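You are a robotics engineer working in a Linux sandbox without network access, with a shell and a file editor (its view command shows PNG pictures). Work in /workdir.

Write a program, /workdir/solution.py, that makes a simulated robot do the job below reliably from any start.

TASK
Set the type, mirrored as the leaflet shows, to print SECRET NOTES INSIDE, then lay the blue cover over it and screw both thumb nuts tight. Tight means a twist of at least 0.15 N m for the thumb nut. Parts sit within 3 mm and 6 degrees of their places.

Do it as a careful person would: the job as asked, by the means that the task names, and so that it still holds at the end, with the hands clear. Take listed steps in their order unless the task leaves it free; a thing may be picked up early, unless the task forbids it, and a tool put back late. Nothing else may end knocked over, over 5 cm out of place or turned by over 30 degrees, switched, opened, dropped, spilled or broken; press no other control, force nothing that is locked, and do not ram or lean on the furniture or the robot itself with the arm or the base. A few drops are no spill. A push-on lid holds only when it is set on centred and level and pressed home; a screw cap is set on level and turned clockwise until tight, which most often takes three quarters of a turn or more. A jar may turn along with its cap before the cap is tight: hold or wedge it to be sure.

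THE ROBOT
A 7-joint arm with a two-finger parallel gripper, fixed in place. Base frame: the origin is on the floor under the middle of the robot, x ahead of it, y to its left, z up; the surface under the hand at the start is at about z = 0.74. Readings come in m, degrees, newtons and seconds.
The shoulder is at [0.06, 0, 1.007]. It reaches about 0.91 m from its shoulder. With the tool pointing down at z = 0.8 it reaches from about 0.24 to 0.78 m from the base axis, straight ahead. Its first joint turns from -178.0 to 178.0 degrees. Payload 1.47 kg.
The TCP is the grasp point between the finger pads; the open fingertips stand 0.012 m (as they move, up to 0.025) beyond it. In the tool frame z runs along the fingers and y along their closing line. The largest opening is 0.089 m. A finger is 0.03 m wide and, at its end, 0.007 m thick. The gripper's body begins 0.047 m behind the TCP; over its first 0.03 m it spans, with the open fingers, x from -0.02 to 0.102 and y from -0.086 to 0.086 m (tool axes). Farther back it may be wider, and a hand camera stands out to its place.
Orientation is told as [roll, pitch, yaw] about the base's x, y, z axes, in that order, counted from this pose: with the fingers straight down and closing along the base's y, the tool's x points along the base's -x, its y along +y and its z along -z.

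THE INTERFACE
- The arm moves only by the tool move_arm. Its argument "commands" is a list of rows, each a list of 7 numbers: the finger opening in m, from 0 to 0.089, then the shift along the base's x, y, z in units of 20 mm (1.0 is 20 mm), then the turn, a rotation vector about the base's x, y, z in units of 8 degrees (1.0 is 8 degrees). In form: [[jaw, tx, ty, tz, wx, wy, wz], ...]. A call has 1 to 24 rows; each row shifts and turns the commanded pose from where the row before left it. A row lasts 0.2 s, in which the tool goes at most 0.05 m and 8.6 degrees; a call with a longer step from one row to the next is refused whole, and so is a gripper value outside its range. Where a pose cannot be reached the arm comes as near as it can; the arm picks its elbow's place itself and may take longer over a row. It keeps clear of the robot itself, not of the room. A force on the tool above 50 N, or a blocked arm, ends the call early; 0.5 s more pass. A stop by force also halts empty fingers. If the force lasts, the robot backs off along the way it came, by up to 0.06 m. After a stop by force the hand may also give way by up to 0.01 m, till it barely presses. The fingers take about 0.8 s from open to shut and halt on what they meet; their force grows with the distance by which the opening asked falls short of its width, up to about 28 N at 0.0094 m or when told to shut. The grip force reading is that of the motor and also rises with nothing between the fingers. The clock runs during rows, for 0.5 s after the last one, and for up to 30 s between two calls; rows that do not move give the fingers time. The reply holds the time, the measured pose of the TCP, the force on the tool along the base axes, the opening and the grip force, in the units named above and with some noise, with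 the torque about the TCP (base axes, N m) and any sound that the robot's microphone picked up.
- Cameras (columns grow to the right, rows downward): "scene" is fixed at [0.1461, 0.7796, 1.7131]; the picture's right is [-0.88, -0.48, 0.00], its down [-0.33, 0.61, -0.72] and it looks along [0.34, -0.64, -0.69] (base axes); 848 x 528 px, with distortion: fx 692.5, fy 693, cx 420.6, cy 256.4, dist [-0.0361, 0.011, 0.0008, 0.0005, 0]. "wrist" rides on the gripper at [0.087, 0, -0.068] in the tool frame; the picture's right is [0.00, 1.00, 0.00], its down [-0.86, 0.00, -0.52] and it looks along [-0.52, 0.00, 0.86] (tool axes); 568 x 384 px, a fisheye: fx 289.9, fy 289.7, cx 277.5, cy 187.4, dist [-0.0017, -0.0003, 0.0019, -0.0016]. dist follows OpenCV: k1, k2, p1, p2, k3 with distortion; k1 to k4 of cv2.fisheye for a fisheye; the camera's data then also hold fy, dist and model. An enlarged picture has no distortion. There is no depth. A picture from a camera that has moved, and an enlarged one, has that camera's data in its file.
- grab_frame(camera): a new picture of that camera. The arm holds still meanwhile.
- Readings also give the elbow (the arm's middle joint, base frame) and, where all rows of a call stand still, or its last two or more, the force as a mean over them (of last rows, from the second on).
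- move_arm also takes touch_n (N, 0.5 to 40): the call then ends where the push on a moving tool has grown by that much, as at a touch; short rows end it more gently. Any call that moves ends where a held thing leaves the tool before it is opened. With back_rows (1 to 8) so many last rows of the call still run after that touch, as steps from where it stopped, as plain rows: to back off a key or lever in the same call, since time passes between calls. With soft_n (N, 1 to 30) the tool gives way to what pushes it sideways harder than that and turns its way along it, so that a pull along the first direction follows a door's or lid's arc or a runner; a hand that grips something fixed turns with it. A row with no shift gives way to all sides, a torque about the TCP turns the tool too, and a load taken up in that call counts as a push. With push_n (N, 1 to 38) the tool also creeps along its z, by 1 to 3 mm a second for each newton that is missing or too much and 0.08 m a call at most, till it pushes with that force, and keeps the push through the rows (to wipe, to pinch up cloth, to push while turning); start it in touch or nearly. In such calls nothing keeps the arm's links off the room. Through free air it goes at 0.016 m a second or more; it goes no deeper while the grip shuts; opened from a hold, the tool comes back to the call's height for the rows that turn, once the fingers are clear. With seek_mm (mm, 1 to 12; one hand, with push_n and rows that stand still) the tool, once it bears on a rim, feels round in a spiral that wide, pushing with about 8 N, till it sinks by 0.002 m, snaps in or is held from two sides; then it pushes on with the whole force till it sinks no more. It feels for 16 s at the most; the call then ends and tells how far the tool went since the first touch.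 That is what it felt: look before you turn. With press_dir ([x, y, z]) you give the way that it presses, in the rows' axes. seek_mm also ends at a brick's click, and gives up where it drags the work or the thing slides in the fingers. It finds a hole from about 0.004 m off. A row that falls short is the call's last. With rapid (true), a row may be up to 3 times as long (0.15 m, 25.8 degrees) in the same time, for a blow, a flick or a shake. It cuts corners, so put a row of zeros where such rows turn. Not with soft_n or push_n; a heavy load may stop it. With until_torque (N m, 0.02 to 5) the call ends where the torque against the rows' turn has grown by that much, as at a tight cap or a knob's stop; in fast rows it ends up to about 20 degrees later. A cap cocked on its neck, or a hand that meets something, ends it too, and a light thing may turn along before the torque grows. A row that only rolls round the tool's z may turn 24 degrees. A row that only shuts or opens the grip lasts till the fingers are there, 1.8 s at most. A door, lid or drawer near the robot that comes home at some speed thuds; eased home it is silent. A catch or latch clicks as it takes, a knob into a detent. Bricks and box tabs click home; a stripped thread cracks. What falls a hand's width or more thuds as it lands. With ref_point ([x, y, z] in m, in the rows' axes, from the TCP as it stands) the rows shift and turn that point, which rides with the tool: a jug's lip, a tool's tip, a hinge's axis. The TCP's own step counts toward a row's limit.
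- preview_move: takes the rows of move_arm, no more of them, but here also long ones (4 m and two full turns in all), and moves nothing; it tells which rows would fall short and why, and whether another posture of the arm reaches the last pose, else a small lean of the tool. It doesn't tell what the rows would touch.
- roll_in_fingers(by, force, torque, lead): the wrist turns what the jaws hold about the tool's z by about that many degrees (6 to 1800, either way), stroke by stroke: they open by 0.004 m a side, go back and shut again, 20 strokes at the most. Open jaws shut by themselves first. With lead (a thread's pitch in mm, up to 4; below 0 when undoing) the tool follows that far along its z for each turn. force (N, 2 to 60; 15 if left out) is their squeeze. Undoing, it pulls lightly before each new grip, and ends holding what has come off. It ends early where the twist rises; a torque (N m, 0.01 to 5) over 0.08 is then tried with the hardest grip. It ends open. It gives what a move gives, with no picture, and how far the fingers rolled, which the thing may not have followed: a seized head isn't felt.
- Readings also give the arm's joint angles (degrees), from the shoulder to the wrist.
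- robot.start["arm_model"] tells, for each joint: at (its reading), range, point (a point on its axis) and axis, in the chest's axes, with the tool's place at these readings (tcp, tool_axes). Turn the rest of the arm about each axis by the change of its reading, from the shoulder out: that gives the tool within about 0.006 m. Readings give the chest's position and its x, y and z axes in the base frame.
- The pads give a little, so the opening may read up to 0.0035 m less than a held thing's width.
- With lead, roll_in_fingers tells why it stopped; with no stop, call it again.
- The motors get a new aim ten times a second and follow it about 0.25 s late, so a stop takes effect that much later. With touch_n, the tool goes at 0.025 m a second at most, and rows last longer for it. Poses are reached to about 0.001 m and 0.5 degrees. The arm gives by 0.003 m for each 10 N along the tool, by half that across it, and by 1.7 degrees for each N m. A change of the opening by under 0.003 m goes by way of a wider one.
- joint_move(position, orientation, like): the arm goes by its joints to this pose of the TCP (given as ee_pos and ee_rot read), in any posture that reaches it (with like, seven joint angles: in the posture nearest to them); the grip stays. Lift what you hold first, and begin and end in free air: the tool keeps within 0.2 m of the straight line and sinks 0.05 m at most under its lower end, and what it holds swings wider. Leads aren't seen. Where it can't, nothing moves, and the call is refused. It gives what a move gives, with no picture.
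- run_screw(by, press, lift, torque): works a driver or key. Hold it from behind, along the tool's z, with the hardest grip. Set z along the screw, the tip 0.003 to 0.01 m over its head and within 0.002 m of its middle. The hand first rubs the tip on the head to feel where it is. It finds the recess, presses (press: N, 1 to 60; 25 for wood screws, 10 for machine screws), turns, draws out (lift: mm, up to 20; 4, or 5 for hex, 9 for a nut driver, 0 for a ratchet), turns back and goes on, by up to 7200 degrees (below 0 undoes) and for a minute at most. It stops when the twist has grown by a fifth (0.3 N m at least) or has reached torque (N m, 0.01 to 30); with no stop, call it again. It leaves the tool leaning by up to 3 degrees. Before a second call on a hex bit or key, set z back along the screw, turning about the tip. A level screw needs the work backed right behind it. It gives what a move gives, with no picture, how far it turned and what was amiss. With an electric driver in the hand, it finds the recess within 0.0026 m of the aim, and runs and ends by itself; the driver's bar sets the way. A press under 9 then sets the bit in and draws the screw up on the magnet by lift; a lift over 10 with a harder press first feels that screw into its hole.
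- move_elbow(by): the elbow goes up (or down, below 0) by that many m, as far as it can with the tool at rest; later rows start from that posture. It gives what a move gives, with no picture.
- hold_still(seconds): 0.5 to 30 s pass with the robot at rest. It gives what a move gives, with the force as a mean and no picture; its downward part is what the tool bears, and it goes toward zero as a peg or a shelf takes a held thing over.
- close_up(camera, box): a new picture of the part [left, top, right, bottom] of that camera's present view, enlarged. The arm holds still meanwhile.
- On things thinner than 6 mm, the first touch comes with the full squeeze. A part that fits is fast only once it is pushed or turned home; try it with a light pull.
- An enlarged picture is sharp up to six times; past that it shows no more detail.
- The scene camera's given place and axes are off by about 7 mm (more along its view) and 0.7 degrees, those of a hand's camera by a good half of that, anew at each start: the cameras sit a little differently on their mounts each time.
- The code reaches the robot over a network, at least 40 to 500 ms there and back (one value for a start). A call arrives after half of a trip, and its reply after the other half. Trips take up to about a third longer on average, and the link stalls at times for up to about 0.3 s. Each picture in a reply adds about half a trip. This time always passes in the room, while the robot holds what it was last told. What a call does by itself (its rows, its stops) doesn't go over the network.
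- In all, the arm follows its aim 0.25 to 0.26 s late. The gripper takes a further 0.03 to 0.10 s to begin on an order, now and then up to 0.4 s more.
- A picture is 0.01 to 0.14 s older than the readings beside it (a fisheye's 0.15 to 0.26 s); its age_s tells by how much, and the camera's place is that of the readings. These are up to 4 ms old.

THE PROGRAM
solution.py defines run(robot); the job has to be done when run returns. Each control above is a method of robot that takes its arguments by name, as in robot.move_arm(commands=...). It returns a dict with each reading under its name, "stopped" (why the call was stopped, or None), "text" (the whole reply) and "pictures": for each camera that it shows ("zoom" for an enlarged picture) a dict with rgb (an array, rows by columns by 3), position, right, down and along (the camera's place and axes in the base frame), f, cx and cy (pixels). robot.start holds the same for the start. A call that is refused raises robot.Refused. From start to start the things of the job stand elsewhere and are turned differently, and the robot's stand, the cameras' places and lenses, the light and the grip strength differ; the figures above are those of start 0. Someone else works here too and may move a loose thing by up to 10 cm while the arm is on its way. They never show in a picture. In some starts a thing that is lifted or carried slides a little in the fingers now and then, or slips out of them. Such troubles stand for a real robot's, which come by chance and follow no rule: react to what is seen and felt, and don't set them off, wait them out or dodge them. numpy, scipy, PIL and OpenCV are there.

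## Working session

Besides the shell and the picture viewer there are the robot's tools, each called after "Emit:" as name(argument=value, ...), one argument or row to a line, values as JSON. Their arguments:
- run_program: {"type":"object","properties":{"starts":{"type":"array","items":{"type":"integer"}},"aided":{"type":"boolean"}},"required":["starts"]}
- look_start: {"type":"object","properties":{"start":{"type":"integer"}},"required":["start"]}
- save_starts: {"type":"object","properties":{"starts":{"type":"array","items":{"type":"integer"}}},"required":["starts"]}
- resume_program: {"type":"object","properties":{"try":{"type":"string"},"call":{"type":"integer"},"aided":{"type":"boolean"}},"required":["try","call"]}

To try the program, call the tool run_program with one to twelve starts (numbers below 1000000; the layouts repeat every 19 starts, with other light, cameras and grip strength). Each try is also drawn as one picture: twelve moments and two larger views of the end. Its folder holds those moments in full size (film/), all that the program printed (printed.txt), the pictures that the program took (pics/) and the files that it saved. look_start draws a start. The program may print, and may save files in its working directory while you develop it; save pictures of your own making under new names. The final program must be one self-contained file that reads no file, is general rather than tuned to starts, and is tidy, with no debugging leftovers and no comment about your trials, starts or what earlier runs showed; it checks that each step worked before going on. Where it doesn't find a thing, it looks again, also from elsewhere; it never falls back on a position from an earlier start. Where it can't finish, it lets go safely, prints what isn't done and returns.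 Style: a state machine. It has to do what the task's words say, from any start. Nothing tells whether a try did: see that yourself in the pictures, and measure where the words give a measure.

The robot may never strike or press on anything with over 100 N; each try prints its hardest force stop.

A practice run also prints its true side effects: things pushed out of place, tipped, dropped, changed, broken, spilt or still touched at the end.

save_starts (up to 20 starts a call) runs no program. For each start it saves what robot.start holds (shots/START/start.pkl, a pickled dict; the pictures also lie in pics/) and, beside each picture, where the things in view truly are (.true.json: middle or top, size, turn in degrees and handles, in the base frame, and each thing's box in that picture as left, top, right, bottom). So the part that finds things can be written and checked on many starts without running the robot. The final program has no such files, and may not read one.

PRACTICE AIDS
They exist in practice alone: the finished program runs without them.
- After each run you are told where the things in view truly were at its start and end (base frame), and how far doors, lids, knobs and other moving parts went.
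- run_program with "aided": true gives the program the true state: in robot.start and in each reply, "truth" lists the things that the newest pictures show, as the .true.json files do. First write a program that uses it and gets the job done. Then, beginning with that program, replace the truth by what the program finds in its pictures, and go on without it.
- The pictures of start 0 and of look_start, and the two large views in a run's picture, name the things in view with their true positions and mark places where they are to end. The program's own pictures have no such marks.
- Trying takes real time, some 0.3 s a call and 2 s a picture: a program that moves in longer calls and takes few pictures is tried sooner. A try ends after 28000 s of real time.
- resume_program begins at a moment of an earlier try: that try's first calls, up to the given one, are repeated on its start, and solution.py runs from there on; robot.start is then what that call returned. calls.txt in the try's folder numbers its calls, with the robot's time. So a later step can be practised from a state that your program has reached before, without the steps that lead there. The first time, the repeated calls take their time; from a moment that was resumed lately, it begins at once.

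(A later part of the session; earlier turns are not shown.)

```bash
cd /workdir && cat src/e_job.py
```

```text
# ---------------------------------------------------------------- the job

class Stuck(Exception):
    """The job cannot go on."""


class Job:
    """The state machine: each state is a method that returns the next one."""

    def __init__(self, robot):
        self.arm, self.world = Arm(robot), World()
        self.tries = Counter()
        self.far_view = self.target = self.grasp = self.hold = None
        self.width, self.misses, self.unsure = 0.0, 0, False

    def run(self):
        state = self.locate
        try:
            while state:
                log("STATE", state.__name__, round(time.time() - self.t0), self.target and (self.target.kind, place_of(self.target.pose).round(4).tolist(), round(yaw_of(self.target.pose))))  #DBG
                state = state()
        except (Stuck, self.arm.robot.Refused, ValueError, cv2.error) as reason:
            import traceback; log(traceback.format_exc())  #DBG
            self.give_up(reason)
    t0 = time.time()  #DBG

    def attempt(self, what, limit):
        """Count a try at the present step; gives how many came before it."""
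        key = (what, len(self.world.set_cells), self.world.covered, len(self.world.tight))
        self.tries[key] += 1
        if self.tries[key] > limit:
            raise Stuck(f"could not {what}")
        return self.tries[key] - 1

    # -- moving and looking

    def travel(self, goal, rest=1):
        """Go over the things to a pose; False if the hand didn't get there. An arm that gets
        tangled on the way is straightened out and sent once more."""
        there = self.cross(goal, rest)
        if not there and not self.arm.reply["stopped"] and self.arm.is_tangled():
            return self.cross(goal, rest)
        return there

    def cross(self, goal, rest):
        """One try at the way. High poses near the base are reached by the joints, since straight
        moves there turn the shoulder over."""
        arm, world = self.arm, self.world
        opening = max(arm.width, arm.jaw)
        x, y, z = np.transpose([place_of(arm.pose), place_of(goal)])
        gates = []
        if arm.is_tangled():
            gates = [(frame((out, 0, world.table + 0.29), 180),) * 2 for out in (0.54, 0.48, 0.6)]
        elif z.max() > world.table + GATE_HEIGHT and np.hypot(x, y).min() < GATE_REACH:
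            gates = [(world.gate(arm.aim), world.gate(goal))]
        for leave, enter in gates:
            if np.linalg.norm(step_from(arm.aim, leave)[0]) > 0.002:
                arm.follow(world.route(arm.aim, leave, opening))
            arm.mind_elbow(0.02 if arm.is_tangled() else 0.14)
            if arm.jump(enter):
                break
        arm.mind_elbow(0.14)
        return arm.follow(world.route(arm.aim, goal, opening), rest)

    def rise(self):
        pose = self.arm.aim
        height = max(pose[2, 3], self.world.table + CARRY)
        return self.arm.go(frame((*pose[:2, 3], height), yaw_of(pose), pitch_of(pose)), rest=1)

    def look_down(self, x, y, height=0.33, pitch=25, half=142, aside=(0.0, 0.0)):
        """A picture of the table around a place, from above it or as near as the arm gets. Near
        the base the hand leans less, so that the arm doesn't have to fold up."""
        world = self.world
        for lean in range(pitch, -4, -4):
            eye = [x + aside[0] + 0.004 * (20 - lean), y + aside[1], world.table + height]
            pose = camera_over(eye, 180, lean)
            outward = place_of(pose) * [1, 1, 0]
            pose = shifted(pose, max(0, 0.28 / np.linalg.norm(outward) - 1) * outward)
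            if span_of(pose) > SPAN_EASY:
                break
        while (np.hypot(*pose[:2, 3]) > 0.35
               and (not reachable(pose) or gap(pose, OPEN, world.leaflet) < 0.03)):
            pose = shifted(pose, -0.02 * outward)
        self.travel(pose, rest=2)
        return self.arm.look((x, y, world.table + 0.02), half)

    def hide_type(self, view, above=PLATE_TOP):
        """Mark what the set type covers, as far as it stands above that height."""
        for index in self.world.set_cells:
            points = block_corners(np.eye(4))
            points[:, 2] = points[:, 2].clip(above - CELL_FLOOR)
            view.hide(apply(self.world.cell(index), points[0 if above == PLATE_TOP else 8:]))

    def track_plate(self, view):
        """Bring the plate's pose up to date; False if it isn't where it was."""
        world, view = self.world, view.copy()
        self.hide_type(view)
        covers = [cover.pose for cover in world.loose("cover")]
        covers += [raised(world.plate, COVER_SEAT)] * world.covered
        for cover, half in itertools.product(covers, (COVER_BODY, COVER_TAB)):
            view.hide(apply(cover, slab(np.add(half, 0.001), 0, COVER_THICK, 1)))
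        pose, share = fit_plate(view, world.plate)
        log("plate", place_of(pose)[:2] * 1000, yaw_of(pose), "share", share)  #DBG
        if share > 0.45:
            world.plate = pose
        return share > 0.45

    def refind_plate(self):
        """Look for the plate from above, around where it was; gives the picture."""
        world = self.world
        before = world.plate
        x, y, _ = place_of(before)
        for aside in ((0, 0), (-0.05, 0.12), (-0.05, -0.12)):
            view = self.look_down(x, y, pitch=40, half=190, aside=aside)
            view.hide(world.leaflet)
            match, _ = find_plate(view, world.table, (x, y), 0.28, yaw_of(before), 50)
            for pose in (before, match):
                world.plate = pose
                if self.track_plate(view):
                    return view
            world.plate = before
        raise Stuck("the plate is not to be seen")

    def standing(self, view):
        """The blocks and nuts that stand on the table in a picture."""
        world = self.world
        things = [thing for thing in find_blocks(view, world.table) + find_nuts(view, world.table)
                  if world.is_bare(thing.pose)]
        log("seen", [(t.kind, *place_of(t.pose)[:2].round(4).tolist(), round(yaw_of(t.pose), 1), round(float(t.score), 3)) for t in things])  #DBG
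        return things

    def notice(self, view):
        things = self.standing(view)
        self.world.learn(things)
        return things

    def suspect(self, views, beyond=0.2):
        """Note the patches of wood or brass that nothing known explains, up to so far beyond the
        work, the nearest first."""
        world = self.world
        for view in views:
            for blob in find_blobs(view, world.unexplained(view)[0], world.table + 0.015):
                new = all(np.linalg.norm(blob - old) > 0.025 for old in world.blobs + world.foreign)
                if new and world.within_work([blob], beyond)[0]:
                    world.blobs.append(blob)
        world.blobs.sort(key=lambda blob: apart(frame(blob), world.plate))
        log("blobs", np.array(world.blobs))  #DBG

    def spot_cover(self, view, middle, half, heights=(COVER_REST, 0.0, 0.025, 0.04)):
        """Find the cover in a picture: on its seat, or at about one of these heights."""
        world, view, fits = self.world, view.copy(), []
        self.hide_type(view, NUT_SEAT)
        guesses = [find_cover(view, world.table + height, middle, half)[0] for height in heights]
        for guess in guesses + [raised(world.plate, COVER_SEAT)] * bool(world.type):
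            pose, share, found = fit_edges(view, view.blue, guess, cover_edges, FREE,
                                           (0.005, 0.003, 0.0015), 0.01)
            log("cover", place_of(pose), yaw_of(pose), lean_of(pose), share, found[3])  #DBG
            if share > 0.5 and found[3] > 50:
                fits.append(Thing("cover", pose, share))
        cover = max(fits, key=lambda fit: fit.score, default=None)
        if cover:
            world.learn([cover])
            if world.rest is None:
                world.rest = find_rest(view, cover.pose, world.table)
                log("rest", place_of(world.rest))  #DBG
        return cover

    # -- states: getting to know the table

    def locate(self):
        """Find the leaflet, which is in the way, and the plate."""
        arm, world = self.arm, self.world
        side = (0.05, 0.25, -0.2, 0.05)[self.attempt("find the plate", 4)]
        if not arm.jump(camera_over([0.52, side, world.table + 0.44], 180, 55)):
            return self.locate
        picture = arm.look().picture
        rgb = np.float32(picture["rgb"][180:300, 120:450]).reshape(-1, 3) + 1
        arm.white = np.median(rgb / rgb.mean(1, keepdims=True), axis=0)
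        self.far_view = View(picture, arm.width, arm.mount, arm.white)
        leaflet = find_leaflet(self.far_view, world.table)
        if leaflet is None:
            return self.locate
        world.leaflet = tent(leaflet)
        log("leaflet", place_of(leaflet), yaw_of(leaflet), arm.white)  #DBG
        if not arm.jump(camera_over([0.50, side, world.table + 0.46], 180, 31)):
            return self.locate
        view = arm.look()
        view.hide(world.leaflet[:len(world.leaflet) // 2])
        world.plate, score = find_plate(view, world.table, (0.56, side), 0.48)
        log("plate found", place_of(world.plate), yaw_of(world.plate), score)  #DBG
        return self.calibrate if score > 0.4 else self.locate

    def calibrate(self):
        """Learn from the plate how the camera sits on the hand, then measure the leaflet anew."""
        arm, world = self.arm, self.world
        middle = apply(world.plate, (0, 0, PLATE_TOP))
        views = []
        for side, pitch in ((90, 0), (90, 48), (180, 15), (270, 48), (270, 0)):
            for yaw in np.linspace(side, 180, 10):
                sight = frame(yaw=yaw, pitch=pitch - 25)[:3, 2]
                far, near = (camera_over(middle + way * sight, yaw, pitch) for way in (0.25, 0.15))
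                if reachable(far, -0.015) and arm.jump(far):
                    views.append(arm.look(middle, 160))
                    if not pitch:
                        arm.feel(near, rest=2)
                        views.append(arm.look(middle, 160))
                        arm.go(far)
                    break
        if len(views) < 5:
            return self.locate
        mount, plate, share = calibrate(views, world.plate)
        if share < 0.4:
            return self.locate
        arm.mount, world.plate, world.table = mount, plate, plate[2, 3]
        self.far_view.set_mount(mount)
        leaflet = find_leaflet(self.far_view, world.table)
        if leaflet is not None:
            world.leaflet = tent(leaflet)
        return self.survey

    def missing(self):
        """What is still needed and not known to lie anywhere."""
        needed = Counter(letter for index, (letter, _, _) in enumerate(CELLS)
                         if index not in self.world.set_cells)
        needed.update(["nut"] * (2 - len(self.world.tight)) + ["cover"] * (not self.world.covered))
        return needed - Counter(thing.kind for thing in self.world.things)

    def lost(self):
        """The kinds of stray that what is missing may have become, less those already found."""
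        kinds = Counter(stray_kind(kind) for kind in self.missing().elements() if kind != "cover")
        return kinds - Counter(thing.kind for thing in self.world.things)

    def survey(self):
        """Look the table over, tile by tile, until all that is needed has been seen."""
        world = self.world
        turn = self.attempt("find and reach all that is needed", 5)
        self.arm.jaw = OPEN
        world.things, world.foreign, views = [], [], []
        x, y, _ = place_of(world.plate)
        if not world.covered:
            self.spot_cover(self.look_down(x + 0.08, y, 0.36, 31, 190), (x + 0.08, y), 0.35)
        if turn or world.set_cells:
            views.append(self.refind_plate())
        rows = (((0.76, 33), (0.57, 22), (0.38, 14)),
                ((0.82, 40), (0.66, 28), (0.48, 18), (0.32, 10)))[turn % 2]
        columns = y + 0.25 * (np.arange(len(rows) + 1) - len(rows) / 2)
        for number, (row, pitch) in enumerate(rows):
            for column in columns[::(-1) ** number]:
                if abs(column) < 0.66 and self.missing():
                    views.append(self.look_down(row, column, 0.33 - 0.015 * turn, pitch))
                    self.notice(views[-1])
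        log("missing", dict(self.missing()))  #DBG
        if self.missing():
            self.suspect(views, 0.2 + 0.15 * turn)
        return self.choose

    def look_around(self):
        """Something is amiss: look at the plate, and around the place where the thing was last."""
        self.arm.jaw, self.hold, self.unsure = OPEN, None, False
        x, y, _ = place_of(self.target.pose)
        side = (-1) ** self.attempt("find the " + self.target.kind + " again", 24)
        views = [self.look_down(x, y, half=175, aside=(0.0, 0.1 * side))]
        if self.target.kind == "cover":
            self.spot_cover(views[0], (x, y), 0.35)
        views.append(self.refind_plate())
        for view in views:
            self.notice(view)
        self.suspect(views)
        return self.choose

    def examine(self):
        """Look at an unexplained patch from three sides and find out what lies there, and how.
        Away from the work, only a close match with something lost is taken for the job's own."""
        world = self.world
        blob = world.blobs.pop(0)
        among = world.within_work([blob], 0.03)[0]
        if not among and not self.lost():
            return self.choose
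        self.attempt("tell what lies about", 40)
        self.arm.jaw = OPEN
        views = [self.look_down(*blob[:2], 0.22, 25, 80, aside)
                 for aside in ((-0.03, 0.09), (0.07, 0.0), (-0.03, -0.09))]
        if np.ptp([view.eye for view in views], axis=0).max() < 0.06:
            return self.choose
        world.things = [thing for thing in world.things
                        if thing.kind not in SMALL_KINDS or apart(thing.pose, frame(blob)) > 0.025]
        sightings = [thing for view in views for thing in self.standing(view)]
        world.learn([one for one, other in itertools.combinations(sightings, 2)
                     if one.kind == other.kind and apart(one.pose, other.pose) < 0.004])
        stray = fit_stray([(view, *world.unexplained(view)) for view in views], blob)
        if stray is None:
            return self.choose
        if not (stray.score > 0.8 if among else stray.score > 0.9 and stray.kind in self.lost()):
            world.foreign.append(blob)
            return self.choose
        log("stray", stray.kind, place_of(stray.pose), stray.pose[:3, 2].round(2), stray.pose[:3, 0].round(2), stray.score)  #DBG
        middle = frame(apply(stray.pose, solid_of(stray.kind)).mean(0))
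        world.blobs = [other for other in world.blobs if apart(frame(other), middle) > 0.03]
        if world.covered and apart(middle, self.next_stud()) < 0.008:
            self.target = Thing("nut", level(self.next_stud(), middle[2, 3] - NUT_HEIGHT / 2))
            return self.regain_nut
        if stray.kind == "stray nut" and self.target and self.target.sided:
            stray.sided = stray.pose[:3, 2] @ self.target.pose[:3, 2] > 0
            stray = stray if stray.sided else turned_over(stray)
            log("SIDED", stray.pose[:3, 2], self.target.pose[:3, 2], apart(stray.pose, self.target.pose))  #DBG
        if all(apart(middle, world.stud(side)) > 0.008 for side in world.tight):
            world.things.append(stray)
        return self.choose

    # -- states: taking things

    def next_cell(self):
        return min(set(range(len(CELLS))) - set(self.world.set_cells), default=None)

    def wanted(self):
        """The kind of thing that the job needs next."""
        if self.next_cell() is not None:
            return CELLS[self.next_cell()][0]
        return "nut" if self.world.covered else "cover"

    def choose(self):
        """Pick the thing that comes next, and of several alike the one that is easiest to take.
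        If there is no room to take it, a neighbour has to go first."""
        world, kind = self.world, self.wanted()
        if world.blobs:
            return self.examine
        if self.plan([thing for thing in world.things if thing.kind in STRAY_PARTS]):
            return self.fetch
        if self.next_cell() is None and len(world.type) < len(CELLS):
            return self.check_type
        if len(world.tight) == 2:
            return self.finish
        if self.tries["missed the stud"] >= NUT_MISSES and world.loose("nut"):
            return self.turn_over
        if self.plan(world.loose(kind)):
            return self.fetch
        if kind == "cover" or not world.loose(kind):
            return self.survey
        hemmed = world.loose(kind)[0]
        if self.plan([thing for thing in world.things
                      if thing.kind in SMALL_KINDS and apart(thing.pose, hemmed.pose) < 0.045]):
            return self.fetch
        hemmed.kind = stray_kind(kind)
        return self.choose

    def plan(self, things):
        """Make one of these things the target; False if there is no way to take any."""
        for margin in (0.003, 0.0005):
            options = [(thing, self.world.grasp_for(thing, margin, 2 * self.misses))
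                       for thing in things]
            options = [(thing, grasp) for thing, grasp in options if grasp]
            if options:
                self.target, self.grasp = min(options, key=lambda option: (
                    not option[1].final, apart(option[0].pose, self.world.plate)))
                return True
        return False

    def fetch(self):
        """Go above the thing and look at it closely."""
        arm, world, kind = self.arm, self.world, self.target.kind
        looks = self.attempt("take the " + kind, 24)
        arm.jaw = self.grasp.opening
        above = raised(self.grasp.hand, APPROACH)
        there = self.travel(above, rest=2)
        if kind in STRAY_PARTS:
            return self.take if there else self.fetch
        world.forget(self.target)
        place = place_of(self.target.pose)
        if kind == "cover":
            view = arm.look(apply(above, (-0.06, 0, -0.085)), 170)
            seen = [self.spot_cover(view, place, 0.16, [place[2] - world.table])]
        else:
            view = arm.look(place + 0.015 * UP, 80)
            seen = self.notice(view)
        seen = [thing for thing in seen
                if thing and thing.kind == kind and apart(thing.pose, self.target.pose) < 0.012]
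        pose = self.stands(view, kind, self.target.pose) if kind in GLYPHS and not seen else None
        if pose is not None:
            seen = [Thing(kind, pose)]
            world.learn(seen)
        if not seen:
            world.blobs += [place + 0.015 * UP] * (kind != "cover")
            return self.look_around
        if not self.plan(seen):
            return self.choose
        shift, turn = step_from(above, raised(self.grasp.hand, APPROACH))
        if np.linalg.norm(shift) > 0.006 or np.linalg.norm(turn) > 6:
            if looks % 3 < 2:
                return self.fetch
            arm.jaw = self.grasp.opening
            self.travel(raised(self.grasp.hand, APPROACH))
        return self.take

    def take(self):
        """Go down to the thing and shut the fingers on it."""
        arm, kind, grasp = self.arm, self.target.kind, self.grasp
        log("grasp", place_of(grasp.hand), yaw_of(grasp.hand), pitch_of(grasp.hand), grasp.final, grasp.release, grasp.width, grasp.opening)  #DBG
        self.world.forget(self.target)
        self.width = 0.0
        if arm.feel(raised(grasp.hand, 0.002)):
            arm.settle(grasp.hand, 0.0012 if kind in GLYPHS else 0.0005, 3)
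            hold = inverse(arm.pose) @ self.target.pose
            self.width = arm.grip(0.0)
        exact = grasp.final and kind == self.wanted()
        least, most = (-0.004, 0.002) if exact else (-0.009, 0.009)
        if not least < self.width - grasp.width < most:
            self.misses += 1
            arm.grip(grasp.opening)
            self.rise()
            return self.look_around
        self.misses = 0
        self.hold = frame((hold[0, 3], 0, hold[2, 3]), pitch=-pitch_of(arm.pose))
        if exact:
            return {"cover": self.carry_cover, "nut": self.start_nut}.get(kind, self.set_block)
        if kind in STRAY_PARTS:
            self.hold = grasp.hold
        elif kind in GLYPHS:
            self.hold = self.hold @ frame(yaw=round(yaw_of(hold) / 90) * 90)
        return self.park

    def holding(self):
        return self.arm.width > 0.6 * self.width

    def dropped(self):
        """The thing has left the fingers: look for it below."""
        log("DROPPED", self.target.kind)  #DBG
        self.target = Thing(self.target.kind, self.arm.pose)
        self.hold = None
        self.rise()
        return self.check_cover if self.target.kind == "cover" else self.look_around

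    def put_back(self):
        """The held thing can't go to its place now: put it down, and then look at the work."""
        if self.holding():
            self.rise()
        if not self.holding():
            return self.dropped
        self.unsure = True
        return self.return_cover if self.target.kind == "cover" else self.park

    def set_down(self, hand):
        """Carry the held thing there and lower it until it bears; False if it stopped too high."""
        arm = self.arm
        there = self.travel(raised(hand, APPROACH), rest=0)
        if there and self.holding() and arm.feel(raised(hand, 0.004), 3.0) and self.holding():
            arm.lower(0.012, 3.0, 0.0015)
        down = arm.pose[2, 3] < hand[2, 3] + 0.015 and apart(arm.pose, hand) < 0.01
        return down and self.holding()

    def park(self):
        """Put the held thing down where it can be taken the right way."""
        arm, world, kind = self.arm, self.world, self.target.kind
        self.attempt("put down the " + kind, 12)
        pitch = pitch_of(arm.aim) if self.grasp.release is None else self.grasp.release
        near = 0.3 * place_of(world.plate) + 0.7 * place_of(arm.pose)
        hand = world.parking(kind, self.hold, pitch, self.width + 0.014, near)
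        if hand is None:
            raise Stuck("there is no free place on the table")
        log("parking", place_of(hand), twist_of(hand), pitch_of(hand), lean_of(hand @ self.hold))  #DBG
        self.target = Thing(kind, hand @ self.hold, sided=self.target.sided)
        if not self.set_down(hand):
            world.things.append(Thing("something", self.target.pose))
            return self.put_back
        arm.grip(self.width + 0.014)
        self.hold = None
        self.rise()
        if kind in STRAY_PARTS:
            self.unsure |= not self.notice(self.look_down(*self.target.pose[:2, 3], 0.22, 25, 45))
        else:
            world.learn([Thing(kind, level(self.target.pose, world.table))])
        return self.look_around if self.unsure else self.choose

    # -- states: the type

    def bring(self, hand):
        """Carry the held thing to a pose just above the plate; False if it didn't get there."""
        arm = self.arm
        if arm.pose[2, 3] > hand[2, 3] + 0.015 or apart(arm.pose, hand) > 0.015:
            if not self.travel(raised(hand, 0.03), rest=0):
                return False
        return (self.holding() and arm.feel(hand, 4.0, rest=2) and self.holding()
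                and np.linalg.norm(step_from(arm.pose, hand)[1]) < 3)

    def set_block(self):
        """Stand the held block in its cell."""
        arm, world, index = self.arm, self.world, self.next_cell()
        if self.attempt("set the " + self.target.kind, 16) % 4 == 3:
            return self.put_back
        if not self.bring(world.cell(index) @ frame((-0.005, 0, 0.019)) @ inverse(self.hold)):
            return self.put_back
        view = arm.look(apply(arm.pose @ self.hold, (-0.03, 0, 0)), 135)
        hold = fit_held_block(view, self.target.kind, self.hold)
        if hold is None or abs(pitch_of(hold)) > 20:
            return self.put_back
        self.hold = hold
        view.hide(block_corners(view.hand @ hold))
        if not self.track_plate(view):
            return self.put_back
        if not self.insert(world.cell(index) @ inverse(hold)):
            return self.set_block if self.holding() else self.dropped
        self.target = Thing(self.target.kind, level(arm.pose @ hold, world.table + CELL_FLOOR))
        arm.grip(self.grasp.width + 0.0036)
        self.hold = None
        arm.send([upward(0.003)] * 4)
        self.rise()
        return self.check_block

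    def insert(self, seated):
        """Lower the block into its cell, feeling for the cell if it meets the rim. False if it was
        lifted off again; one that sticks stays, since pulling it would lift the plate."""
        arm, depth = self.arm, PLATE_TOP - CELL_FLOOR

        def proud():
            return arm.pose[2, 3] - seated[2, 3]

        ready = raised(seated, depth + 0.002)
        if arm.feel(ready, 4.0):
            arm.settle(ready)
            log("aim error", (place_of(arm.pose) - place_of(ready)) * 1000)  #DBG
            arm.lower(depth + 0.007, 5.0)
        log("insert", (place_of(arm.pose) - place_of(seated)) * 1000)  #DBG
        rim, calm = proud(), True
        if self.holding() and 0.0025 < rim < depth + 0.002:
            arm.lower(0.008, 9.0, 0.001)
            log("press", (place_of(arm.pose) - place_of(seated)) * 1000)  #DBG
        if self.holding() and max(0.0025, rim - 0.004) < proud() < depth + 0.002:
            calm = arm.seek(2.5)
            log("seek", (place_of(arm.pose) - place_of(seated)) * 1000)  #DBG
        if self.holding() and calm and proud() < max(0.0025, rim - 0.005):
            return True
        if rim > 0.0025:
            self.hold = raised(self.hold, np.clip(depth + 0.0003 - rim, -0.008, 0.002))
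        return not arm.withdraw(0.012) and self.holding()

    def stands(self, view, letter, near):
        """The pose of the block that stands there, or None."""
        pose, likeness = fit_letter(view, letter, near)
        log("in cell", letter, apply(inverse(near), place_of(pose))[:2] * 1000, wrap(yaw_of(pose) - yaw_of(near)), likeness)  #DBG
        in_place = apart(pose, near) < 0.0025 and abs(wrap(yaw_of(pose) - yaw_of(near))) < 6
        return pose if in_place and likeness > 0.85 else None

    def check_block(self):
        """See that the block stands where it was left, and how far the plate has given way."""
        world, index = self.world, self.next_cell()
        view = self.arm.look(apply(world.cell(index), (-0.02, 0, 0.01)), 110)
        pose = self.stands(view, self.target.kind, self.target.pose)
        if pose is None:
            return self.look_around
        world.set_cells.append(index)
        if apart(pose, world.cell(index)) > 0.002:
            world.plate = shifted(world.plate, place_of(pose) - place_of(world.cell(index)))
        self.track_plate(view)
        return self.choose

    def read_type(self, view):
        """Note how the blocks that show their right letter stand on the plate."""
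        world = self.world
        for index, (letter, _, _) in enumerate(CELLS):
            pose = self.stands(view, letter, world.cell(index))
            if pose is not None:
                world.type[index] = inverse(world.plate) @ pose

    def check_type(self):
        """Read the whole type before it is covered. A block that stays wrong has to come out
        again, and so have those after it in its line, which leave the fingers no room."""
        world = self.world
        self.arm.jaw = OPEN
        turn = self.attempt("read the type", 16) % 4
        x, y, _ = place_of(world.plate)
        aside = ((0, 0), (-0.03, 0.04), (0.02, -0.04), (0, 0))[turn]
        view = self.look_down(x, y, 0.24, 25, 165, aside)
        if not self.track_plate(view):
            self.refind_plate()
            return self.check_type
        self.read_type(view)
        wrong = [index for index in world.set_cells if index not in world.type]
        if not wrong or turn == 0:
            return self.choose
        if turn < 3:
            return self.square_up
        after = [index for index in world.type
                 if any(other < index and CELLS[other][2] == CELLS[index][2] for other in wrong)]
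        world.things += [Thing("stray block", world.cell(index)) for index in after]
        world.set_cells, world.type = list(set(world.type) - set(after)), {}
        self.target = Thing("stray block", world.cell(wrong[0]))
        return self.look_around

    def square_up(self):
        """Nudge the blocks that lean in their cells upright, between the tips of the fingers."""
        arm, world = self.arm, self.world
        for index in set(world.set_cells) - set(world.type):
            hand = raised(world.cell(index), LETTER_HEIGHT + 0.0007 - RIB + fingertip(0.02))
            arm.jaw = 0.035
            if self.travel(raised(hand, 0.03)) and arm.feel(hand, 2.5):
                arm.settle(hand, 0.0005, 3)
                arm.grip(2 * STEM[1][1] + 0.0015)
                arm.grip(0.028)
            self.rise()
        world.type = {}
        return self.check_type
```

```bash
cd /workdir && cat src/d_world.py; grep -v "^   #" runs/047_start76/log.txt | tail -30 | cut -c1-200
```

```text
# ---------------------------------------------------------------- what lies where, and grasps

def solid(box, spacing=0.004):
    return grid(*[np.linspace(low, high, int((high - low) / spacing) + 2)
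                  for low, high in zip(*box)])


def slab(half, low, high, spacing=0.005):
    return solid(((-half[0], -half[1], low), (half[0], half[1], high)), spacing)


BLOCK_SOLID = np.r_[solid(FOOT), solid((STEM[0], (*STEM[1][:2], LETTER_HEIGHT)))]
NUT_SOLID = np.concatenate([circle(radius, z) for radius in (0.007, NUT_RADIUS)
                            for z in (0, 0.006, NUT_HEIGHT)])
PLATE_SOLID = np.concatenate([slab(PLATE_HALF, 0.008, PLATE_TOP), *(
    slab((0.004, 0.004), PLATE_TOP, STUD_TOP) + (x, 0, 0) for x in (STUD_X, -STUD_X))])
COVER_SOLID = np.r_[slab(COVER_BODY, 0, COVER_THICK), slab(COVER_TAB, 0, COVER_THICK)]
REST_SOLID = slab(REST_HALF, -0.008, 0)
SOLIDS = {"nut": NUT_SOLID, "stray nut": NUT_SOLID, "cover": COVER_SOLID}


def solid_of(kind):
    return SOLIDS.get(kind, BLOCK_SOLID)


def stray_kind(kind):
    """What a block or a nut is taken for when it doesn't stand as it should."""
    return "stray nut" if kind == "nut" else "stray block"


def turned_over(nut):
    """The same nut, with its other side taken for its top."""
    return Thing("stray nut", nut.pose @ frame(NUT_HEIGHT * UP, pitch=180), nut.score, True)


def tent(leaflet):
    """Points of the leaflet's face and of the back that props it up."""
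    face = apply(frame(roll=90 - LEAFLET_LEAN), grid(np.linspace(-LEAFLET_HALF, LEAFLET_HALF, 44),
                                                     np.linspace(0, LEAFLET_SLOPE, 32), [0.0]))
    return apply(leaflet, np.r_[face, face * [1, -1, 1] + [0, 2 * face[:, 1].max(), 0]])


def gap(hand, opening, points):
    """The least distance between the hand and these points."""
    local = apply(inverse(hand), points)
    local = local[(abs(local[:, :2]) < 0.15).all(1)]
    boxes = hand_boxes(opening)
    outside = np.maximum(boxes[:, :1] - local, local - boxes[:, 1:]).clip(0)
    return np.linalg.norm(outside, axis=-1).min(initial=0.05)


@dataclass
class Grasp:
    """A hand pose, the opening on the way in, the width to expect, and whether the thing can go
    to its place like that or has to be put down and taken anew. For a stray thing, the place is
    any at which it stands; its pose in the hand and the pitch to put it down at are given."""
    hand: np.ndarray
    opening: float
    width: float
    final: bool
    hold: np.ndarray = None
    release: float = None


def corner_grasp(pose, yaw, pitch, ahead, height, width):
    """The hand, pitched, with its lowest fingertip corner so far past the thing's axis."""
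    side = -1 if pitch < 0 else 1
    return (frame(place_of(pose), yaw) @ frame((side * ahead, 0, height), pitch=pitch)
            @ frame((-side * 0.015, 0, fingertip(width))))


PITCHES = (0, 15, -15, 25, 35, 45, 55, 65)


def block_grasps(block):
    """Ways to take a standing block, the better ones first."""
    for skew, lift in itertools.product((0, 15, -15, 30, -30, 45), (0.0, 0.006)):
        for pitch, quarter in itertools.product(PITCHES, (0, 2, 1, 3)):
            width = 2 * STEM[1][1 - quarter % 2]
            ahead, height = 0.011 * (1 - abs(pitch) / 45), lift + (0.0105 if pitch else 0.0126)
            hand = corner_grasp(block.pose, yaw_of(block.pose) + 90 * quarter + skew, pitch,
                                ahead, height, width)
            right_way = quarter == 0 or quarter == 2 and block.kind in SAME_BOTH_WAYS
            yield Grasp(hand, width + (0.019 if skew else 0.014), width,
                        right_way and not (skew or lift or pitch))


def nut_grasps(nut):
    """Ways to take a nut that lies flat, the better ones first."""
    width = 2 * NUT_RADIUS
    twists = sorted(range(30, 331, 15), key=lambda twist: abs(twist - 200))
    for pitch, twist in itertools.product(PITCHES, twists):
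        hand = corner_grasp(nut.pose, azimuth(place_of(nut.pose)) + twist, pitch,
                            0.003 if pitch else 0.015, 0.002, width)
        yield Grasp(hand, 0.04, width, not pitch)


def cover_grasps(cover):
    """Ways to take the cover by a tab, with the camera above it, the better ones first."""
    width = 2 * COVER_TAB[1]
    for depth, pitch, turn in itertools.product((0.006, 0.002, -0.001), (0, 12, -12, 24), (0, 180)):
        tab = cover.pose @ frame(yaw=turn) @ frame((0.094, 0, 0))
        height = -depth - 0.008 * np.sin(np.radians(abs(pitch)))
        yield Grasp(corner_grasp(tab, yaw_of(tab), pitch, 0.015, height, width), 0.056, width, True)


def release_for(stray, hold, pitch):
    """The pitch at which to put down a stray thing, and the quarter turns that it then still
    lacks to stand."""
    lean = np.degrees(np.arctan2(hold[0, 2], hold[2, 2]))
    is_nut, points = stray.kind == "stray nut", solid_of(stray.kind)
    period = 180 if is_nut and not stray.sided else 360
    if abs(hold[1, 2]) > 0.5:
        return pitch, 1
    for rest, slack in zip((0, 94, -94), (40, 10, 10) if is_nut else (22, 22, 22)):
        for release in sorted(range(-28, 67, 2), key=lambda r: abs(wrap(lean + r - rest, period))):
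            if abs(wrap(lean + release - rest, period)) > slack:
                break
            hand = frame(pitch=release)
            if lowest(hand, hand_corners(0.03)) > lowest(hand @ hold, points) + 0.002:
                return release, abs(rest) // 94
    return pitch, 2


def stray_grasps(stray):
    """Ways to take a thing that lies anyhow, first those by which it can be stood up."""
    pose, ranked = stray.pose, []
    if stray.kind == "stray nut":
        pose = frame(place_of(pose), np.degrees(np.arctan2(pose[1, 2], pose[0, 2])), lean_of(pose))
    points = apply(pose, solid_of(stray.kind))
    middle = (points.min(0) + points.max(0)) / 2
    ground = frame((*middle[:2], points[:, 2].min()))
    lines = [axis for axis in np.r_[pose[:3, :3].T, -pose[:3, :3].T] if abs(axis[2]) < 0.75]
    if stray.kind == "stray nut" and abs(pose[2, 2]) > 0.9:
        lines = circle(1, 0) @ pose[:3, :3].T
    for line in lines:
        yaw, roll = np.degrees([np.arctan2(-line[0], line[1]), np.arcsin(line[2])])
        aligned = frame(middle, yaw, roll=-roll) @ inverse(frame(middle, yaw)) @ pose
        for pitch, ahead, height in itertools.product((0, -15, -25, 25, 40, 55),
                                                      (0.015, 0.008, 0.0, 0.022, 0.03),
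                                                      (0.002, 0.008, 0.014, 0.02)):
            hand = corner_grasp(ground, yaw, pitch, ahead, height, 0.02)
            local = apply(inverse(hand), points)
            pad = local[(abs(local[:, 0]) < 0.015) & (local[:, 2] > -fingertip(0.02))]
            if len(pad) < 0.2 * len(points):
                continue
            hand = hand @ frame((0, (pad[:, 1].min() + pad[:, 1].max()) / 2, 0))
            hold, width = inverse(hand) @ aligned, np.ptp(pad[:, 1])
            release, turns = release_for(stray, hold, pitch)
            stands = turns == 0
            cost = (3 * turns + 4 * (not is_sideways(hand)) + abs(roll) / 15 + abs(pitch) / 100
                    + 4 * max(0, 0.5 - len(pad) / len(points))
                    + stands * (1 - abs((frame(pitch=release) @ hold)[2, 2])) * 10)
            ranked += [(cost + extra, Grasp(hand, width + gape, width, stands, hold, release))
                       for gape, extra in ((0.016, 0), (0.007, 4))]
    return [grasp for _, grasp in sorted(ranked, key=lambda entry: entry[0])]


def is_same(old, new):
    if "cover" in (old.kind, new.kind) or old.kind in STRAY_PARTS:
        return old.kind == new.kind == "cover"
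    return apart(old.pose, new.pose) < 0.016


class World:
    """What is known of the table."""

    def __init__(self):
        self.table = 0.74
        self.plate = self.rest = None
        self.leaflet = np.zeros((0, 3))
        self.things = []
        self.ground = []
        self.set_cells = []
        self.type = {}
        self.covered = False
        self.tight = []
        self.blobs = []
        self.foreign = []

    def cell(self, index):
        return self.plate @ frame((*CELLS[index][1:], CELL_FLOOR))

    def stud(self, side):
        return self.plate @ frame((side * STUD_X, 0, 0))

    def loose(self, kind):
        return [thing for thing in self.things if thing.kind == kind]

    def forget(self, thing):
        self.things = [other for other in self.things if other is not thing]

    def learn(self, things):
        """Take note of things that were seen; they replace what was thought to be there."""
        for thing in things:
            self.things = [old for old in self.things if not is_same(old, thing)] + [thing]
            self.ground.append(place_of(thing.pose)[:2])

    def is_bare(self, pose):
        """Whether a place has bare table under it, as far as the big things go."""
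        spreads = [(self.plate, PLATE_HALF), (self.rest, REST_HALF)]
        spreads += [(cover.pose, half) for cover in self.loose("cover")
                    for half in (COVER_BODY, COVER_TAB)]
        return all(under is None or (abs(apply(inverse(under), place_of(pose))[:2]) > half).any()
                   for under, half in spreads)

    def within_work(self, points, margin):
        """Whether these places lie among those where the job's things were seen."""
        ground = self.ground + list(apply(self.plate, PLATE_RIM[::9, 0])[:, :2])
        area = cv2.convexHull(np.float32(ground) * 1000)
        return [cv2.pointPolygonTest(area, tuple(point[:2] * 1000), True) > -1000 * margin
                for point in points]

    def unexplained(self, view):
        """A picture's wood and brass that nothing known accounts for, and the pixels that count."""
        blocks = [self.cell(index) for index in self.set_cells]
        blocks += [thing.pose for thing in self.things if thing.kind not in SOLIDS]
        nuts = [thing.pose for thing in self.things if thing.kind.endswith("nut")]
        nuts += [raised(self.stud(side), NUT_SEAT) for side in self.tight]
        known = [self.leaflet, *map(block_corners, blocks), *map(nut_corners, nuts)]
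        bare = [apply(pose, RUBBER_CORNERS[1::2] * [0.8, 0.8, 1])
                for pose in blocks if pose[2, 2] > 0.99]
        if self.rest is not None:
            known.append(apply(self.rest, slab(np.add(REST_HALF, 0.009), -COVER_REST, 0, 1)))
        bar = slab((COVER_BODY[0], 0.006), COVER_THICK, COVER_THICK, 1)
        bare += [apply(cover.pose, bar + (0, y, 0))
                 for cover in self.loose("cover") for y in (0.0185, -0.0185)]
        known, bare = (np.any([np.zeros(view.grey.shape), *map(view.silhouette, shapes)], 0)
                       for shapes in (known, bare))
        size = 2 * round(0.0012 * view.scale(view.eye * [1, 1, 0] + self.table * UP)) + 1
        known = cv2.dilate(np.uint8(known), np.ones((size, size))) > 0
        warm = np.clip((view.warmth - 0.1) / 0.12, 0, 1)
        counts = (view.clear > 0) & (~known | bare & (warm > 0.8))
        return warm * counts, counts

    def obstacles(self, but=None):
        clouds = [self.leaflet, apply(self.plate, PLATE_SOLID)]
        clouds += [apply(self.cell(index), BLOCK_SOLID) for index in self.set_cells]
        clouds += [apply(thing.pose, solid_of(thing.kind))
                   for thing in self.things if thing is not but]
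        clouds += [apply(raised(self.stud(side), NUT_SEAT), NUT_SOLID) for side in self.tight]
        if self.covered:
            clouds.append(apply(raised(self.plate, COVER_SEAT), COVER_SOLID))
        if self.rest is not None:
            clouds.append(apply(self.rest, REST_SOLID))
        return np.concatenate(clouds)

    def has_room(self, hand, opening, obstacles, margin=0.003):
        """Whether the hand can come down to that pose and leave it again."""
        poses = [raised(hand, by) for by in (0, 0.02, APPROACH)]
        return (all(reachable(pose) for pose in poses)
                and lowest(hand, hand_corners(0.03)) > self.table - 0.0002
                and all(gap(pose, opening, obstacles) > margin for pose in poses[:2])
                and all(gap(pose, opening, self.leaflet) > 0.008 for pose in poses))

    def grasp_for(self, thing, margin=0.003, skip=0):
        """The best way to take a thing that has room, or a later one."""
        obstacles = self.obstacles(but=thing)
        ways = {"nut": nut_grasps, "cover": cover_grasps}.get(
            thing.kind, stray_grasps if thing.kind in STRAY_PARTS else block_grasps)
        roomy = (grasp for grasp in ways(thing)
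                 if self.has_room(grasp.hand, grasp.opening, obstacles, margin)
                 and gap(grasp.hand, grasp.width - 0.002, obstacles) > margin / 2)
        return [None, *itertools.islice(roomy, skip + 1)][-1]

    def free_places(self, near):
        """Places among the work, where there is table, that have room around them."""
        spots = grid(np.arange(0.36, 0.75, 0.015), np.arange(-0.6, 0.6, 0.015))
        spots = spots[self.within_work(spots, 0.01)]
        room = cKDTree(self.obstacles()[:, :2]).query(spots)[0]
        order = np.argsort(np.linalg.norm(spots - near[:2], axis=1) - 8 * np.minimum(room, 0.055))
        return [np.r_[spot, self.table] for spot in spots[order][room[order] > 0.025]]

    def parking(self, kind, hold, pitch, opening, near):
        """A hand pose that puts the held thing down where it is easy to take again."""
        obstacles, fallback, checks = self.obstacles(), None, 0
        margin, patience = (0.001, 8) if kind in STRAY_PARTS else (0.008, 60)
        hanging = frame(pitch=pitch) @ hold
        points = apply(hanging, solid_of(kind))
        underside = frame((*points.mean(0)[:2], points[:, 2].min()),
                          round(yaw_of(hanging) / 90) * 90)
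        for spot, twist in itertools.product(self.free_places(near), (180, 225, 135, 270, 90, 0)):
            hand = frame(spot, azimuth(spot) + twist) @ inverse(underside) @ frame(pitch=pitch)
            hand = raised(hand, max(0, self.table - lowest(hand, hand_corners(0.03))))
            if (50 < twist_of(hand) < 310 and is_sideways(hand)
                    and self.has_room(hand, opening, obstacles, 0.008)):
                fallback, checks = hand if fallback is None else fallback, checks + 1
                again, outward = self.grasp_for(Thing(kind, hand @ hold), margin), spot * [1, 1, 0]
                if again and again.final and reachable(shifted(again.hand, 0.03 * outward)):
                    return hand
                if checks > patience:
                    break
        return fallback

    def gate(self, pose):
        """A pose near this one at which the arm has room to move by its joints."""
        place = place_of(pose)
        place[:2] *= min(1, GATE_REACH / np.hypot(*place[:2]))
        place[2] = max(place[2], self.table + GATE_HEIGHT)
        return frame(place, azimuth(place) + twist_of(pose), pitch_of(pose))

    def route(self, start, goal, opening):
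        """Hand poses from here to there, above the things and clear of the leaflet."""
        lifted = raised(start, max(0, self.table + CARRY - start[2, 3]))
        hub = np.r_[0.52, np.clip((start[1, 3] + goal[1, 3]) / 2, -0.25, 0.25),
                    max(lifted[2, 3], goal[2, 3])]
        hubs = [frame(hub, azimuth(hub) + twist_of(end), pitch_of(end)) for end in (start, goal)]
        ways = [[], hubs[:1], hubs[1:], hubs]
        if max(pitch_of(start), pitch_of(goal)) > 30 and abs(twist_of(start) - twist_of(goal)) > 30:
            upright = [frame(place_of(end), yaw_of(end), min(15, pitch_of(end)))
                       for end in (lifted, goal)]
            ways = [upright, upright[:1], upright[1:]] + ways
        for stops in ways:
            stops = [lifted, *stops, goal]
            poses = [pose for a, b in zip(stops, stops[1:]) for pose in between(a, b)]
            if all(reachable(pose, 0.008, 10) and gap(pose, opening, self.leaflet) > 0.008
                   for pose in poses[:-1]):
                break
        return (between(start, lifted) if lifted[2, 3] > start[2, 3] + 0.002 else []) + poses


STATE examine 371 ('cover', [0.5706, -0.1118, 0.8477], -90)
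STATE choose 371 ('cover', [0.5706, -0.1118, 0.8477], -90)
STATE examine 371 ('cover', [0.5706, -0.1118, 0.8477], -90)
STATE choose 371 ('cover', [0.5706, -0.1118, 0.8477], -90)
STATE survey 371 ('cover', [0.5706, -0.1118, 0.8477], -90)
cover [0.6032, -0.0262, 0.7569] -95.126 0.7186 0.6216 296
cover [0.6032, -0.0262, 0.7569] -95.1253 0.7287 0.6182 296
cover [0.6032, -0.0262, 0.7569] -95.1262 0.7178 0.6216 296
cover [0.6038, -0.0256, 0.7599] -95.592 7.1486 0.5507 296
cover [0.5693, -0.0185, 0.7513] -89.5711 5.5789 0.2196 296
plate [569.8417, -19.6576] -89.9305 share 1.0
seen [('E', 0.784, -0.2977, np.float64(-27.1), 0.977)]
seen [('R', 0.7371, -0.1987, np.float64(88.4), 0.983)]
seen [('T', 0.6511, 0.1551, np.float64(-8.6), 0.985), ('nut', 0.7465, 0.2563, np.float64(-0.0), 0.528)]
seen [('E', 0.6821, 0.2605, np.float64(-78.9), 0.983), ('E', 0.7407, 0.3046, np.float64(160.8), 0.98), ('nut', 0.7472, 0.2584, np.float64(-0.0), 0.569)]
seen [('E', 0.6818, 0.2606, np.float64(-79.0), 0.983), ('S', 0.5967, 0.3385, np.float64(-25.2), 0.975)]
seen [('T', 0.6506, 0.1553, np.float64(-8.4), 0.985), ('I', 0.5966, 0.161, np.float64(15.7), 0.991), ('T', 0.5303, 0.1681, np.float64(-26.8), 0.986), ('D', 0.4799, 0.1762, np.float64(-101.2), 0.977)]
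seen [('S', 0.5984, -0.2766, np.float64(78.1), 0.978), ('E', 0.561, -0.2005, np.float64(-162.2), 0.98), ('O', 0.6339, -0.1826, np.float64(121.3), 0.978), ('nut', 0.4993, -0.1735, np.float64(-0.0), 0.7
missing {}
STATE choose 418 ('cover', [0.5706, -0.1118, 0.8477], -90)
STATE survey 418 ('cover', [0.5706, -0.1118, 0.8477], -90)
Traceback (most recent call last):
  File "solution.py", line 1357, in run
    state = state()
  File "solution.py", line 1572, in survey
    turn = self.attempt("find and reach all that is needed", 5)
  File "solution.py", line 1368, in attempt
    raise Stuck(f"could not {what}")
<run_path>.Stuck: could not find and reach all that is needed
```

View /workdir/runs/047_start76/film/05_128s.png

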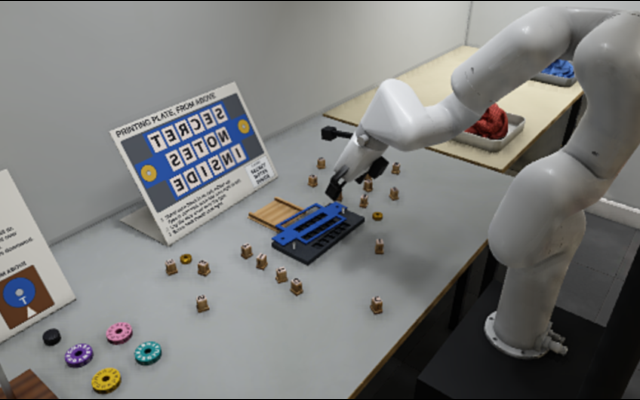

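```bash
cd /workdir && sed -n 1,231p src/a_base.py
```

```text
"""Set the type SECRET NOTES INSIDE, lay the blue cover over it and tighten both thumb nuts.

Lengths are in m, angles in degrees, poses are 4 x 4 matrices in the base frame. The hand's
frame has its origin in the TCP, z up the tool, y along the closing line and the camera on -x.
"""
import itertools
from collections import Counter
from contextlib import suppress
from copy import copy
from dataclasses import dataclass
from functools import cache

import cv2
import numpy as np
from scipy.ndimage import gaussian_filter1d, map_coordinates
from scipy.optimize import least_squares, minimize
from scipy.spatial import cKDTree
from scipy.spatial.transform import Rotation
from scipy.special import expit

import time  #DBG
_LOG = []  #DBG
def log(*a):  #DBG
    line = ' '.join(str(np.round(x, 4).tolist()) if isinstance(x, (np.ndarray, float, np.floating)) else str(x) for x in a)  #DBG
    if _LOG: _LOG[0].write(line + '\n'); _LOG[0].flush()  #DBG
    else: print(line)  #DBG
# The robot
SHOULDER = np.array([0.06, 0.0, 1.007])
WRIST_BACK, WRIST_OFFSET = 0.2468, 0.076
SPAN_LEAST, SPAN_EASY, SPAN_MOST = 0.125, 0.2, 0.638
CAMERA_AT = np.array([-0.0865, 0.0, 0.0678])
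CAMERA_AXES = np.array([[0.0, 1.0, 0.0], [0.85596, 0.0, 0.51704], [0.51704, 0.0, -0.85596]])
OPEN, GIVE, RIB = 0.089, 0.0003, 0.008
CARRY, APPROACH = 0.095, 0.065
GATE_HEIGHT, GATE_REACH = 0.17, 0.58
WOUND_BACK, WOUND_ON = 335, 25
UP = np.array([0.0, 0.0, 1.0])
STILL = (np.zeros(3), np.zeros(3))

# The plate: x runs along the lines from left to right, y towards the first line
LINES = ("SECRET", "NOTES", "INSIDE")
CELLS = [(letter, ((len(word) - 1) / 2 - i) * 0.022, (1 - row) * 0.037)
         for row, word in enumerate(LINES) for i, letter in enumerate(word)]
PLATE_HALF, PLATE_TOP, CELL_HALF, CELL_FLOOR = (0.1162, 0.0561), 0.015, (0.00995, 0.012), 0.008
STUD_X, STUD_TOP, STUD_END, THREAD, COVER_SEAT = 0.0977, 0.032, 0.002, 0.0015, 0.0155
NUT_SEAT, NUT_GRIP, NUT_OPENING, NUT_MISSES = 0.0195, 0.05, 0.036, 4
TORQUES = (0.4, 0.27, 0.24, 0.22, 0.2, 0.19, 0.18, 0.17, 0.17, 0.16, 0.16, 0.155)

# The loose things, each with its origin in the middle of its underside
FOOT = ((-0.0094, -0.0114, 0.0), (0.0094, 0.0114, 0.0075))
STEM = ((-0.0078, -0.0097, 0.0075), (0.0078, 0.0097, 0.0285))
RUBBER = ((-0.0073, -0.0088, 0.0285), (0.0073, 0.0088, 0.0305))
LETTER_HEIGHT, FOOT_BEVEL = 0.0314, 0.0003
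NUT_RADIUS, NUT_HEIGHT = 0.0135, 0.012
COVER_BODY, COVER_TAB, COVER_THICK = (0.074, 0.054), (0.116, 0.021), 0.004
REST_HALF, COVER_REST = (0.058, 0.056), 0.012
LEAFLET_HALF, LEAFLET_SLOPE, LEAFLET_LEAN = 0.212, 0.305, 30.0

# Outlines of the mirrored letters in tenths of a mm; a second outline is a hole
GLYPHS = {
    "S": "-22 -69 -39 -61 -47 -53 -54 -33 -52 -11 -48 -4 -35 7 -19 13 10 19 17 24 20 32 14 41 3 44"
         " -16 43 -44 35 -44 63 -4 70 14 70 27 67 41 60 51 47 54 34 52 14 47 5 37 -3 22 -10"
         " -10 -18 -16 -23 -18 -30 -16 -37 -12 -40 0 -44 23 -42 52 -32 52 -61 18 -70 -8 -70",
    "E": "-50 -70 -50 -42 12 -42 12 -11 -43 -11 -43 17 12 17 12 42 -47 42 -47 70 50 70 50 -70",
    "C": "-57 -61 -57 -30 -26 -42 -12 -42 0 -38 10 -32 18 -19 20 0 18 19 10 32 0 38 -12 42 -26 42"
         " -57 30 -57 61 -34 69 -9 70 15 67 31 59 48 42 58 14 58 -14 48 -42 31 -59 15 -67 -9 -70"
         " -34 -69",
    "R": "-61 -70 -42 -27 -35 -15 -26 -6 -38 7 -44 19 -45 41 -37 56 -24 66 -6 70 60 70 60 -70"
         " 24 -70 24 -18 9 -18 3 -21 -5 -30 -24 -70 | -3 12 10 8 24 8 24 43 2 42 -6 37 -9 24",
    "T": "-18 -70 -18 42 -61 42 -61 70 61 70 61 42 18 42 18 -70",
    "N": "-62 -70 -62 70 -27 70 -27 -18 22 70 62 70 62 -70 27 -70 27 18 -22 -70",
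    "O": "-13 -70 -37 -60 -54 -40 -62 -13 -62 13 -54 40 -37 60 -13 70 13 70 37 60 54 40 62 13"
         " 62 -13 54 -40 37 -60 13 -70 | -7 -43 7 -43 20 -33 28 -10 28 10 20 33 7 43 -7 43 -20 33"
         " -28 10 -28 -10 -20 -33",
    "I": "-18 -70 -18 70 18 70 18 -70",
    "D": "-34 -59 -50 -43 -57 -29 -62 0 -57 29 -50 43 -34 59 -18 66 0 70 61 70 61 -70 0 -70"
         " -18 -66 | 6 -42 26 -42 26 42 6 42 -10 35 -20 24 -25 0 -20 -24 -10 -35",
}
SAME_BOTH_WAYS = "NOI"
SMALL_KINDS = (*GLYPHS, "nut")


# ---------------------------------------------------------------- geometry

def frame(at=(0.0, 0.0, 0.0), yaw=0.0, pitch=0.0, roll=0.0):
    pose = np.eye(4)
    pose[:3, :3] = Rotation.from_euler("xyz", [roll, pitch, yaw], degrees=True).as_matrix()
    pose[:3, 3] = at
    return pose


def apply(pose, points):
    return np.asarray(points, float) @ pose[:3, :3].T + pose[:3, 3]


def inverse(pose):
    return np.linalg.inv(pose)


def shifted(pose, by):
    return frame(by) @ pose


def raised(pose, by):
    return shifted(pose, by * UP)


def level(pose, z):
    """The pose made level, at that height."""
    return frame((*pose[:2, 3], z), yaw_of(pose))


def place_of(pose):
    return pose[:3, 3].copy()


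def yaw_of(pose):
    return np.degrees(np.arctan2(-pose[0, 1], pose[1, 1]))


def pitch_of(pose):
    return np.degrees(np.arctan2(-pose[2, 0], pose[2, 2]))


def lean_of(pose):
    return np.degrees(np.arccos(np.clip(pose[2, 2], -1, 1)))


def wrap(angle, period=360.0):
    return (angle + period / 2) % period - period / 2


def apart(a, b):
    """Horizontal distance between two poses."""
    return np.linalg.norm(a[:2, 3] - b[:2, 3])


def azimuth(point):
    return np.degrees(np.arctan2(point[1] - SHOULDER[1], point[0] - SHOULDER[0]))


def twist_of(pose):
    """The hand's yaw against the arm's plane; the last joint has its ends next to 0 and 360."""
    return (yaw_of(pose) - azimuth(place_of(pose))) % 360


def span_of(pose):
    """How far the arm has to stretch for a hand pose, from the shoulder to the wrist."""
    axis = pose[:3, 2]
    flange = place_of(pose) + WRIST_BACK * axis - SHOULDER
    along = flange @ axis
    return np.hypot(along, np.linalg.norm(flange - along * axis) - WRIST_OFFSET)


def reachable(pose, spare=0.0, end=20):
    return (SPAN_LEAST <= span_of(pose) <= SPAN_MOST + spare
            and np.hypot(*pose[:2, 3]) >= 0.26 and end <= twist_of(pose) <= 360 - end)


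def is_sideways(pose):
    """Whether a steeply pitched hand points across the arm's plane, which keeps the wrist bent."""
    return pitch_of(pose) < 30 or 55 <= abs(twist_of(pose) - 180) <= 120


def step_from(a, b):
    """The shift and the turn that lead from one pose to another."""
    turn = Rotation.from_matrix(b[:3, :3] @ a[:3, :3].T).as_rotvec(degrees=True)
    return place_of(b) - place_of(a), turn


def between(start, goal, stride=0.04):
    """Hand poses on the straight way to the goal, turning the way that the last joint allows."""
    a, b = place_of(start), place_of(goal)
    turn = wrap(yaw_of(goal) - yaw_of(start))
    if abs(turn) > 10:
        turn = twist_of(goal) - twist_of(start) + azimuth(b) - azimuth(a)
    tilt = pitch_of(goal) - pitch_of(start)
    count = int(max(np.linalg.norm(b - a) / stride, np.hypot(turn, tilt) / 7.5)) + 1
    return [frame(a + (b - a) * s, yaw_of(start) + turn * s, pitch_of(start) + tilt * s)
            for s in np.arange(1, count + 1) / count]


def camera_over(point, yaw, pitch):
    """The hand pose that puts the camera at this point."""
    return frame(point, yaw, pitch) @ frame(-CAMERA_AT)


def corners(box):
    return np.array(list(itertools.product(*zip(*box))))


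def grid(*axes):
    return np.stack(np.meshgrid(*axes, indexing="ij"), -1).reshape(-1, len(axes))


def circle(radius, z, count=24):
    angle = np.arange(count) * 2 * np.pi / count
    return np.stack([radius * np.cos(angle), radius * np.sin(angle), np.full(count, z)], 1)


def fingertip(opening):
    """How far the fingertips stand beyond the TCP."""
    return np.interp(opening, [0.02, 0.04, 0.06, OPEN], [0.0254, 0.0241, 0.0211, 0.012])


def hand_boxes(opening):
    """The hand as boxes: fingertips, fingers, links, body, what lies behind, and the ribs."""
    half, tip, links = opening / 2, fingertip(opening), 0.052 + 0.4 * opening
    return np.array([
        ((-0.015, half, -tip), (0.015, half + 0.007, 0.018 - tip)),
        ((-0.015, -half - 0.007, -tip), (0.015, -half, 0.018 - tip)),
        ((-0.016, half, 0.018 - tip), (0.016, half + 0.017, 0.05)),
        ((-0.016, -half - 0.017, 0.018 - tip), (0.016, -half, 0.05)),
        ((-0.016, -links, 0.035), (0.016, links, 0.08)),
        ((-0.025, -0.052, 0.047), (0.025, 0.052, 0.08)),
        ((-0.038, -links, 0.08), (0.057, links, 0.14)),
        ((-0.110, -0.020, 0.05), (-0.030, 0.020, 0.125)),
        ((-0.060, -0.060, 0.14), (0.060, 0.060, 0.30)),
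        ((-0.008, half, RIB - tip), (0.008, half + 0.0145, 0.0)),
        ((-0.008, -half - 0.0145, RIB - tip), (0.008, -half, 0.0))])


@cache
def hand_corners(opening):
    return np.concatenate([corners(box) for box in hand_boxes(opening)])


def lowest(pose, points):
    return apply(pose, points)[:, 2].min()
```

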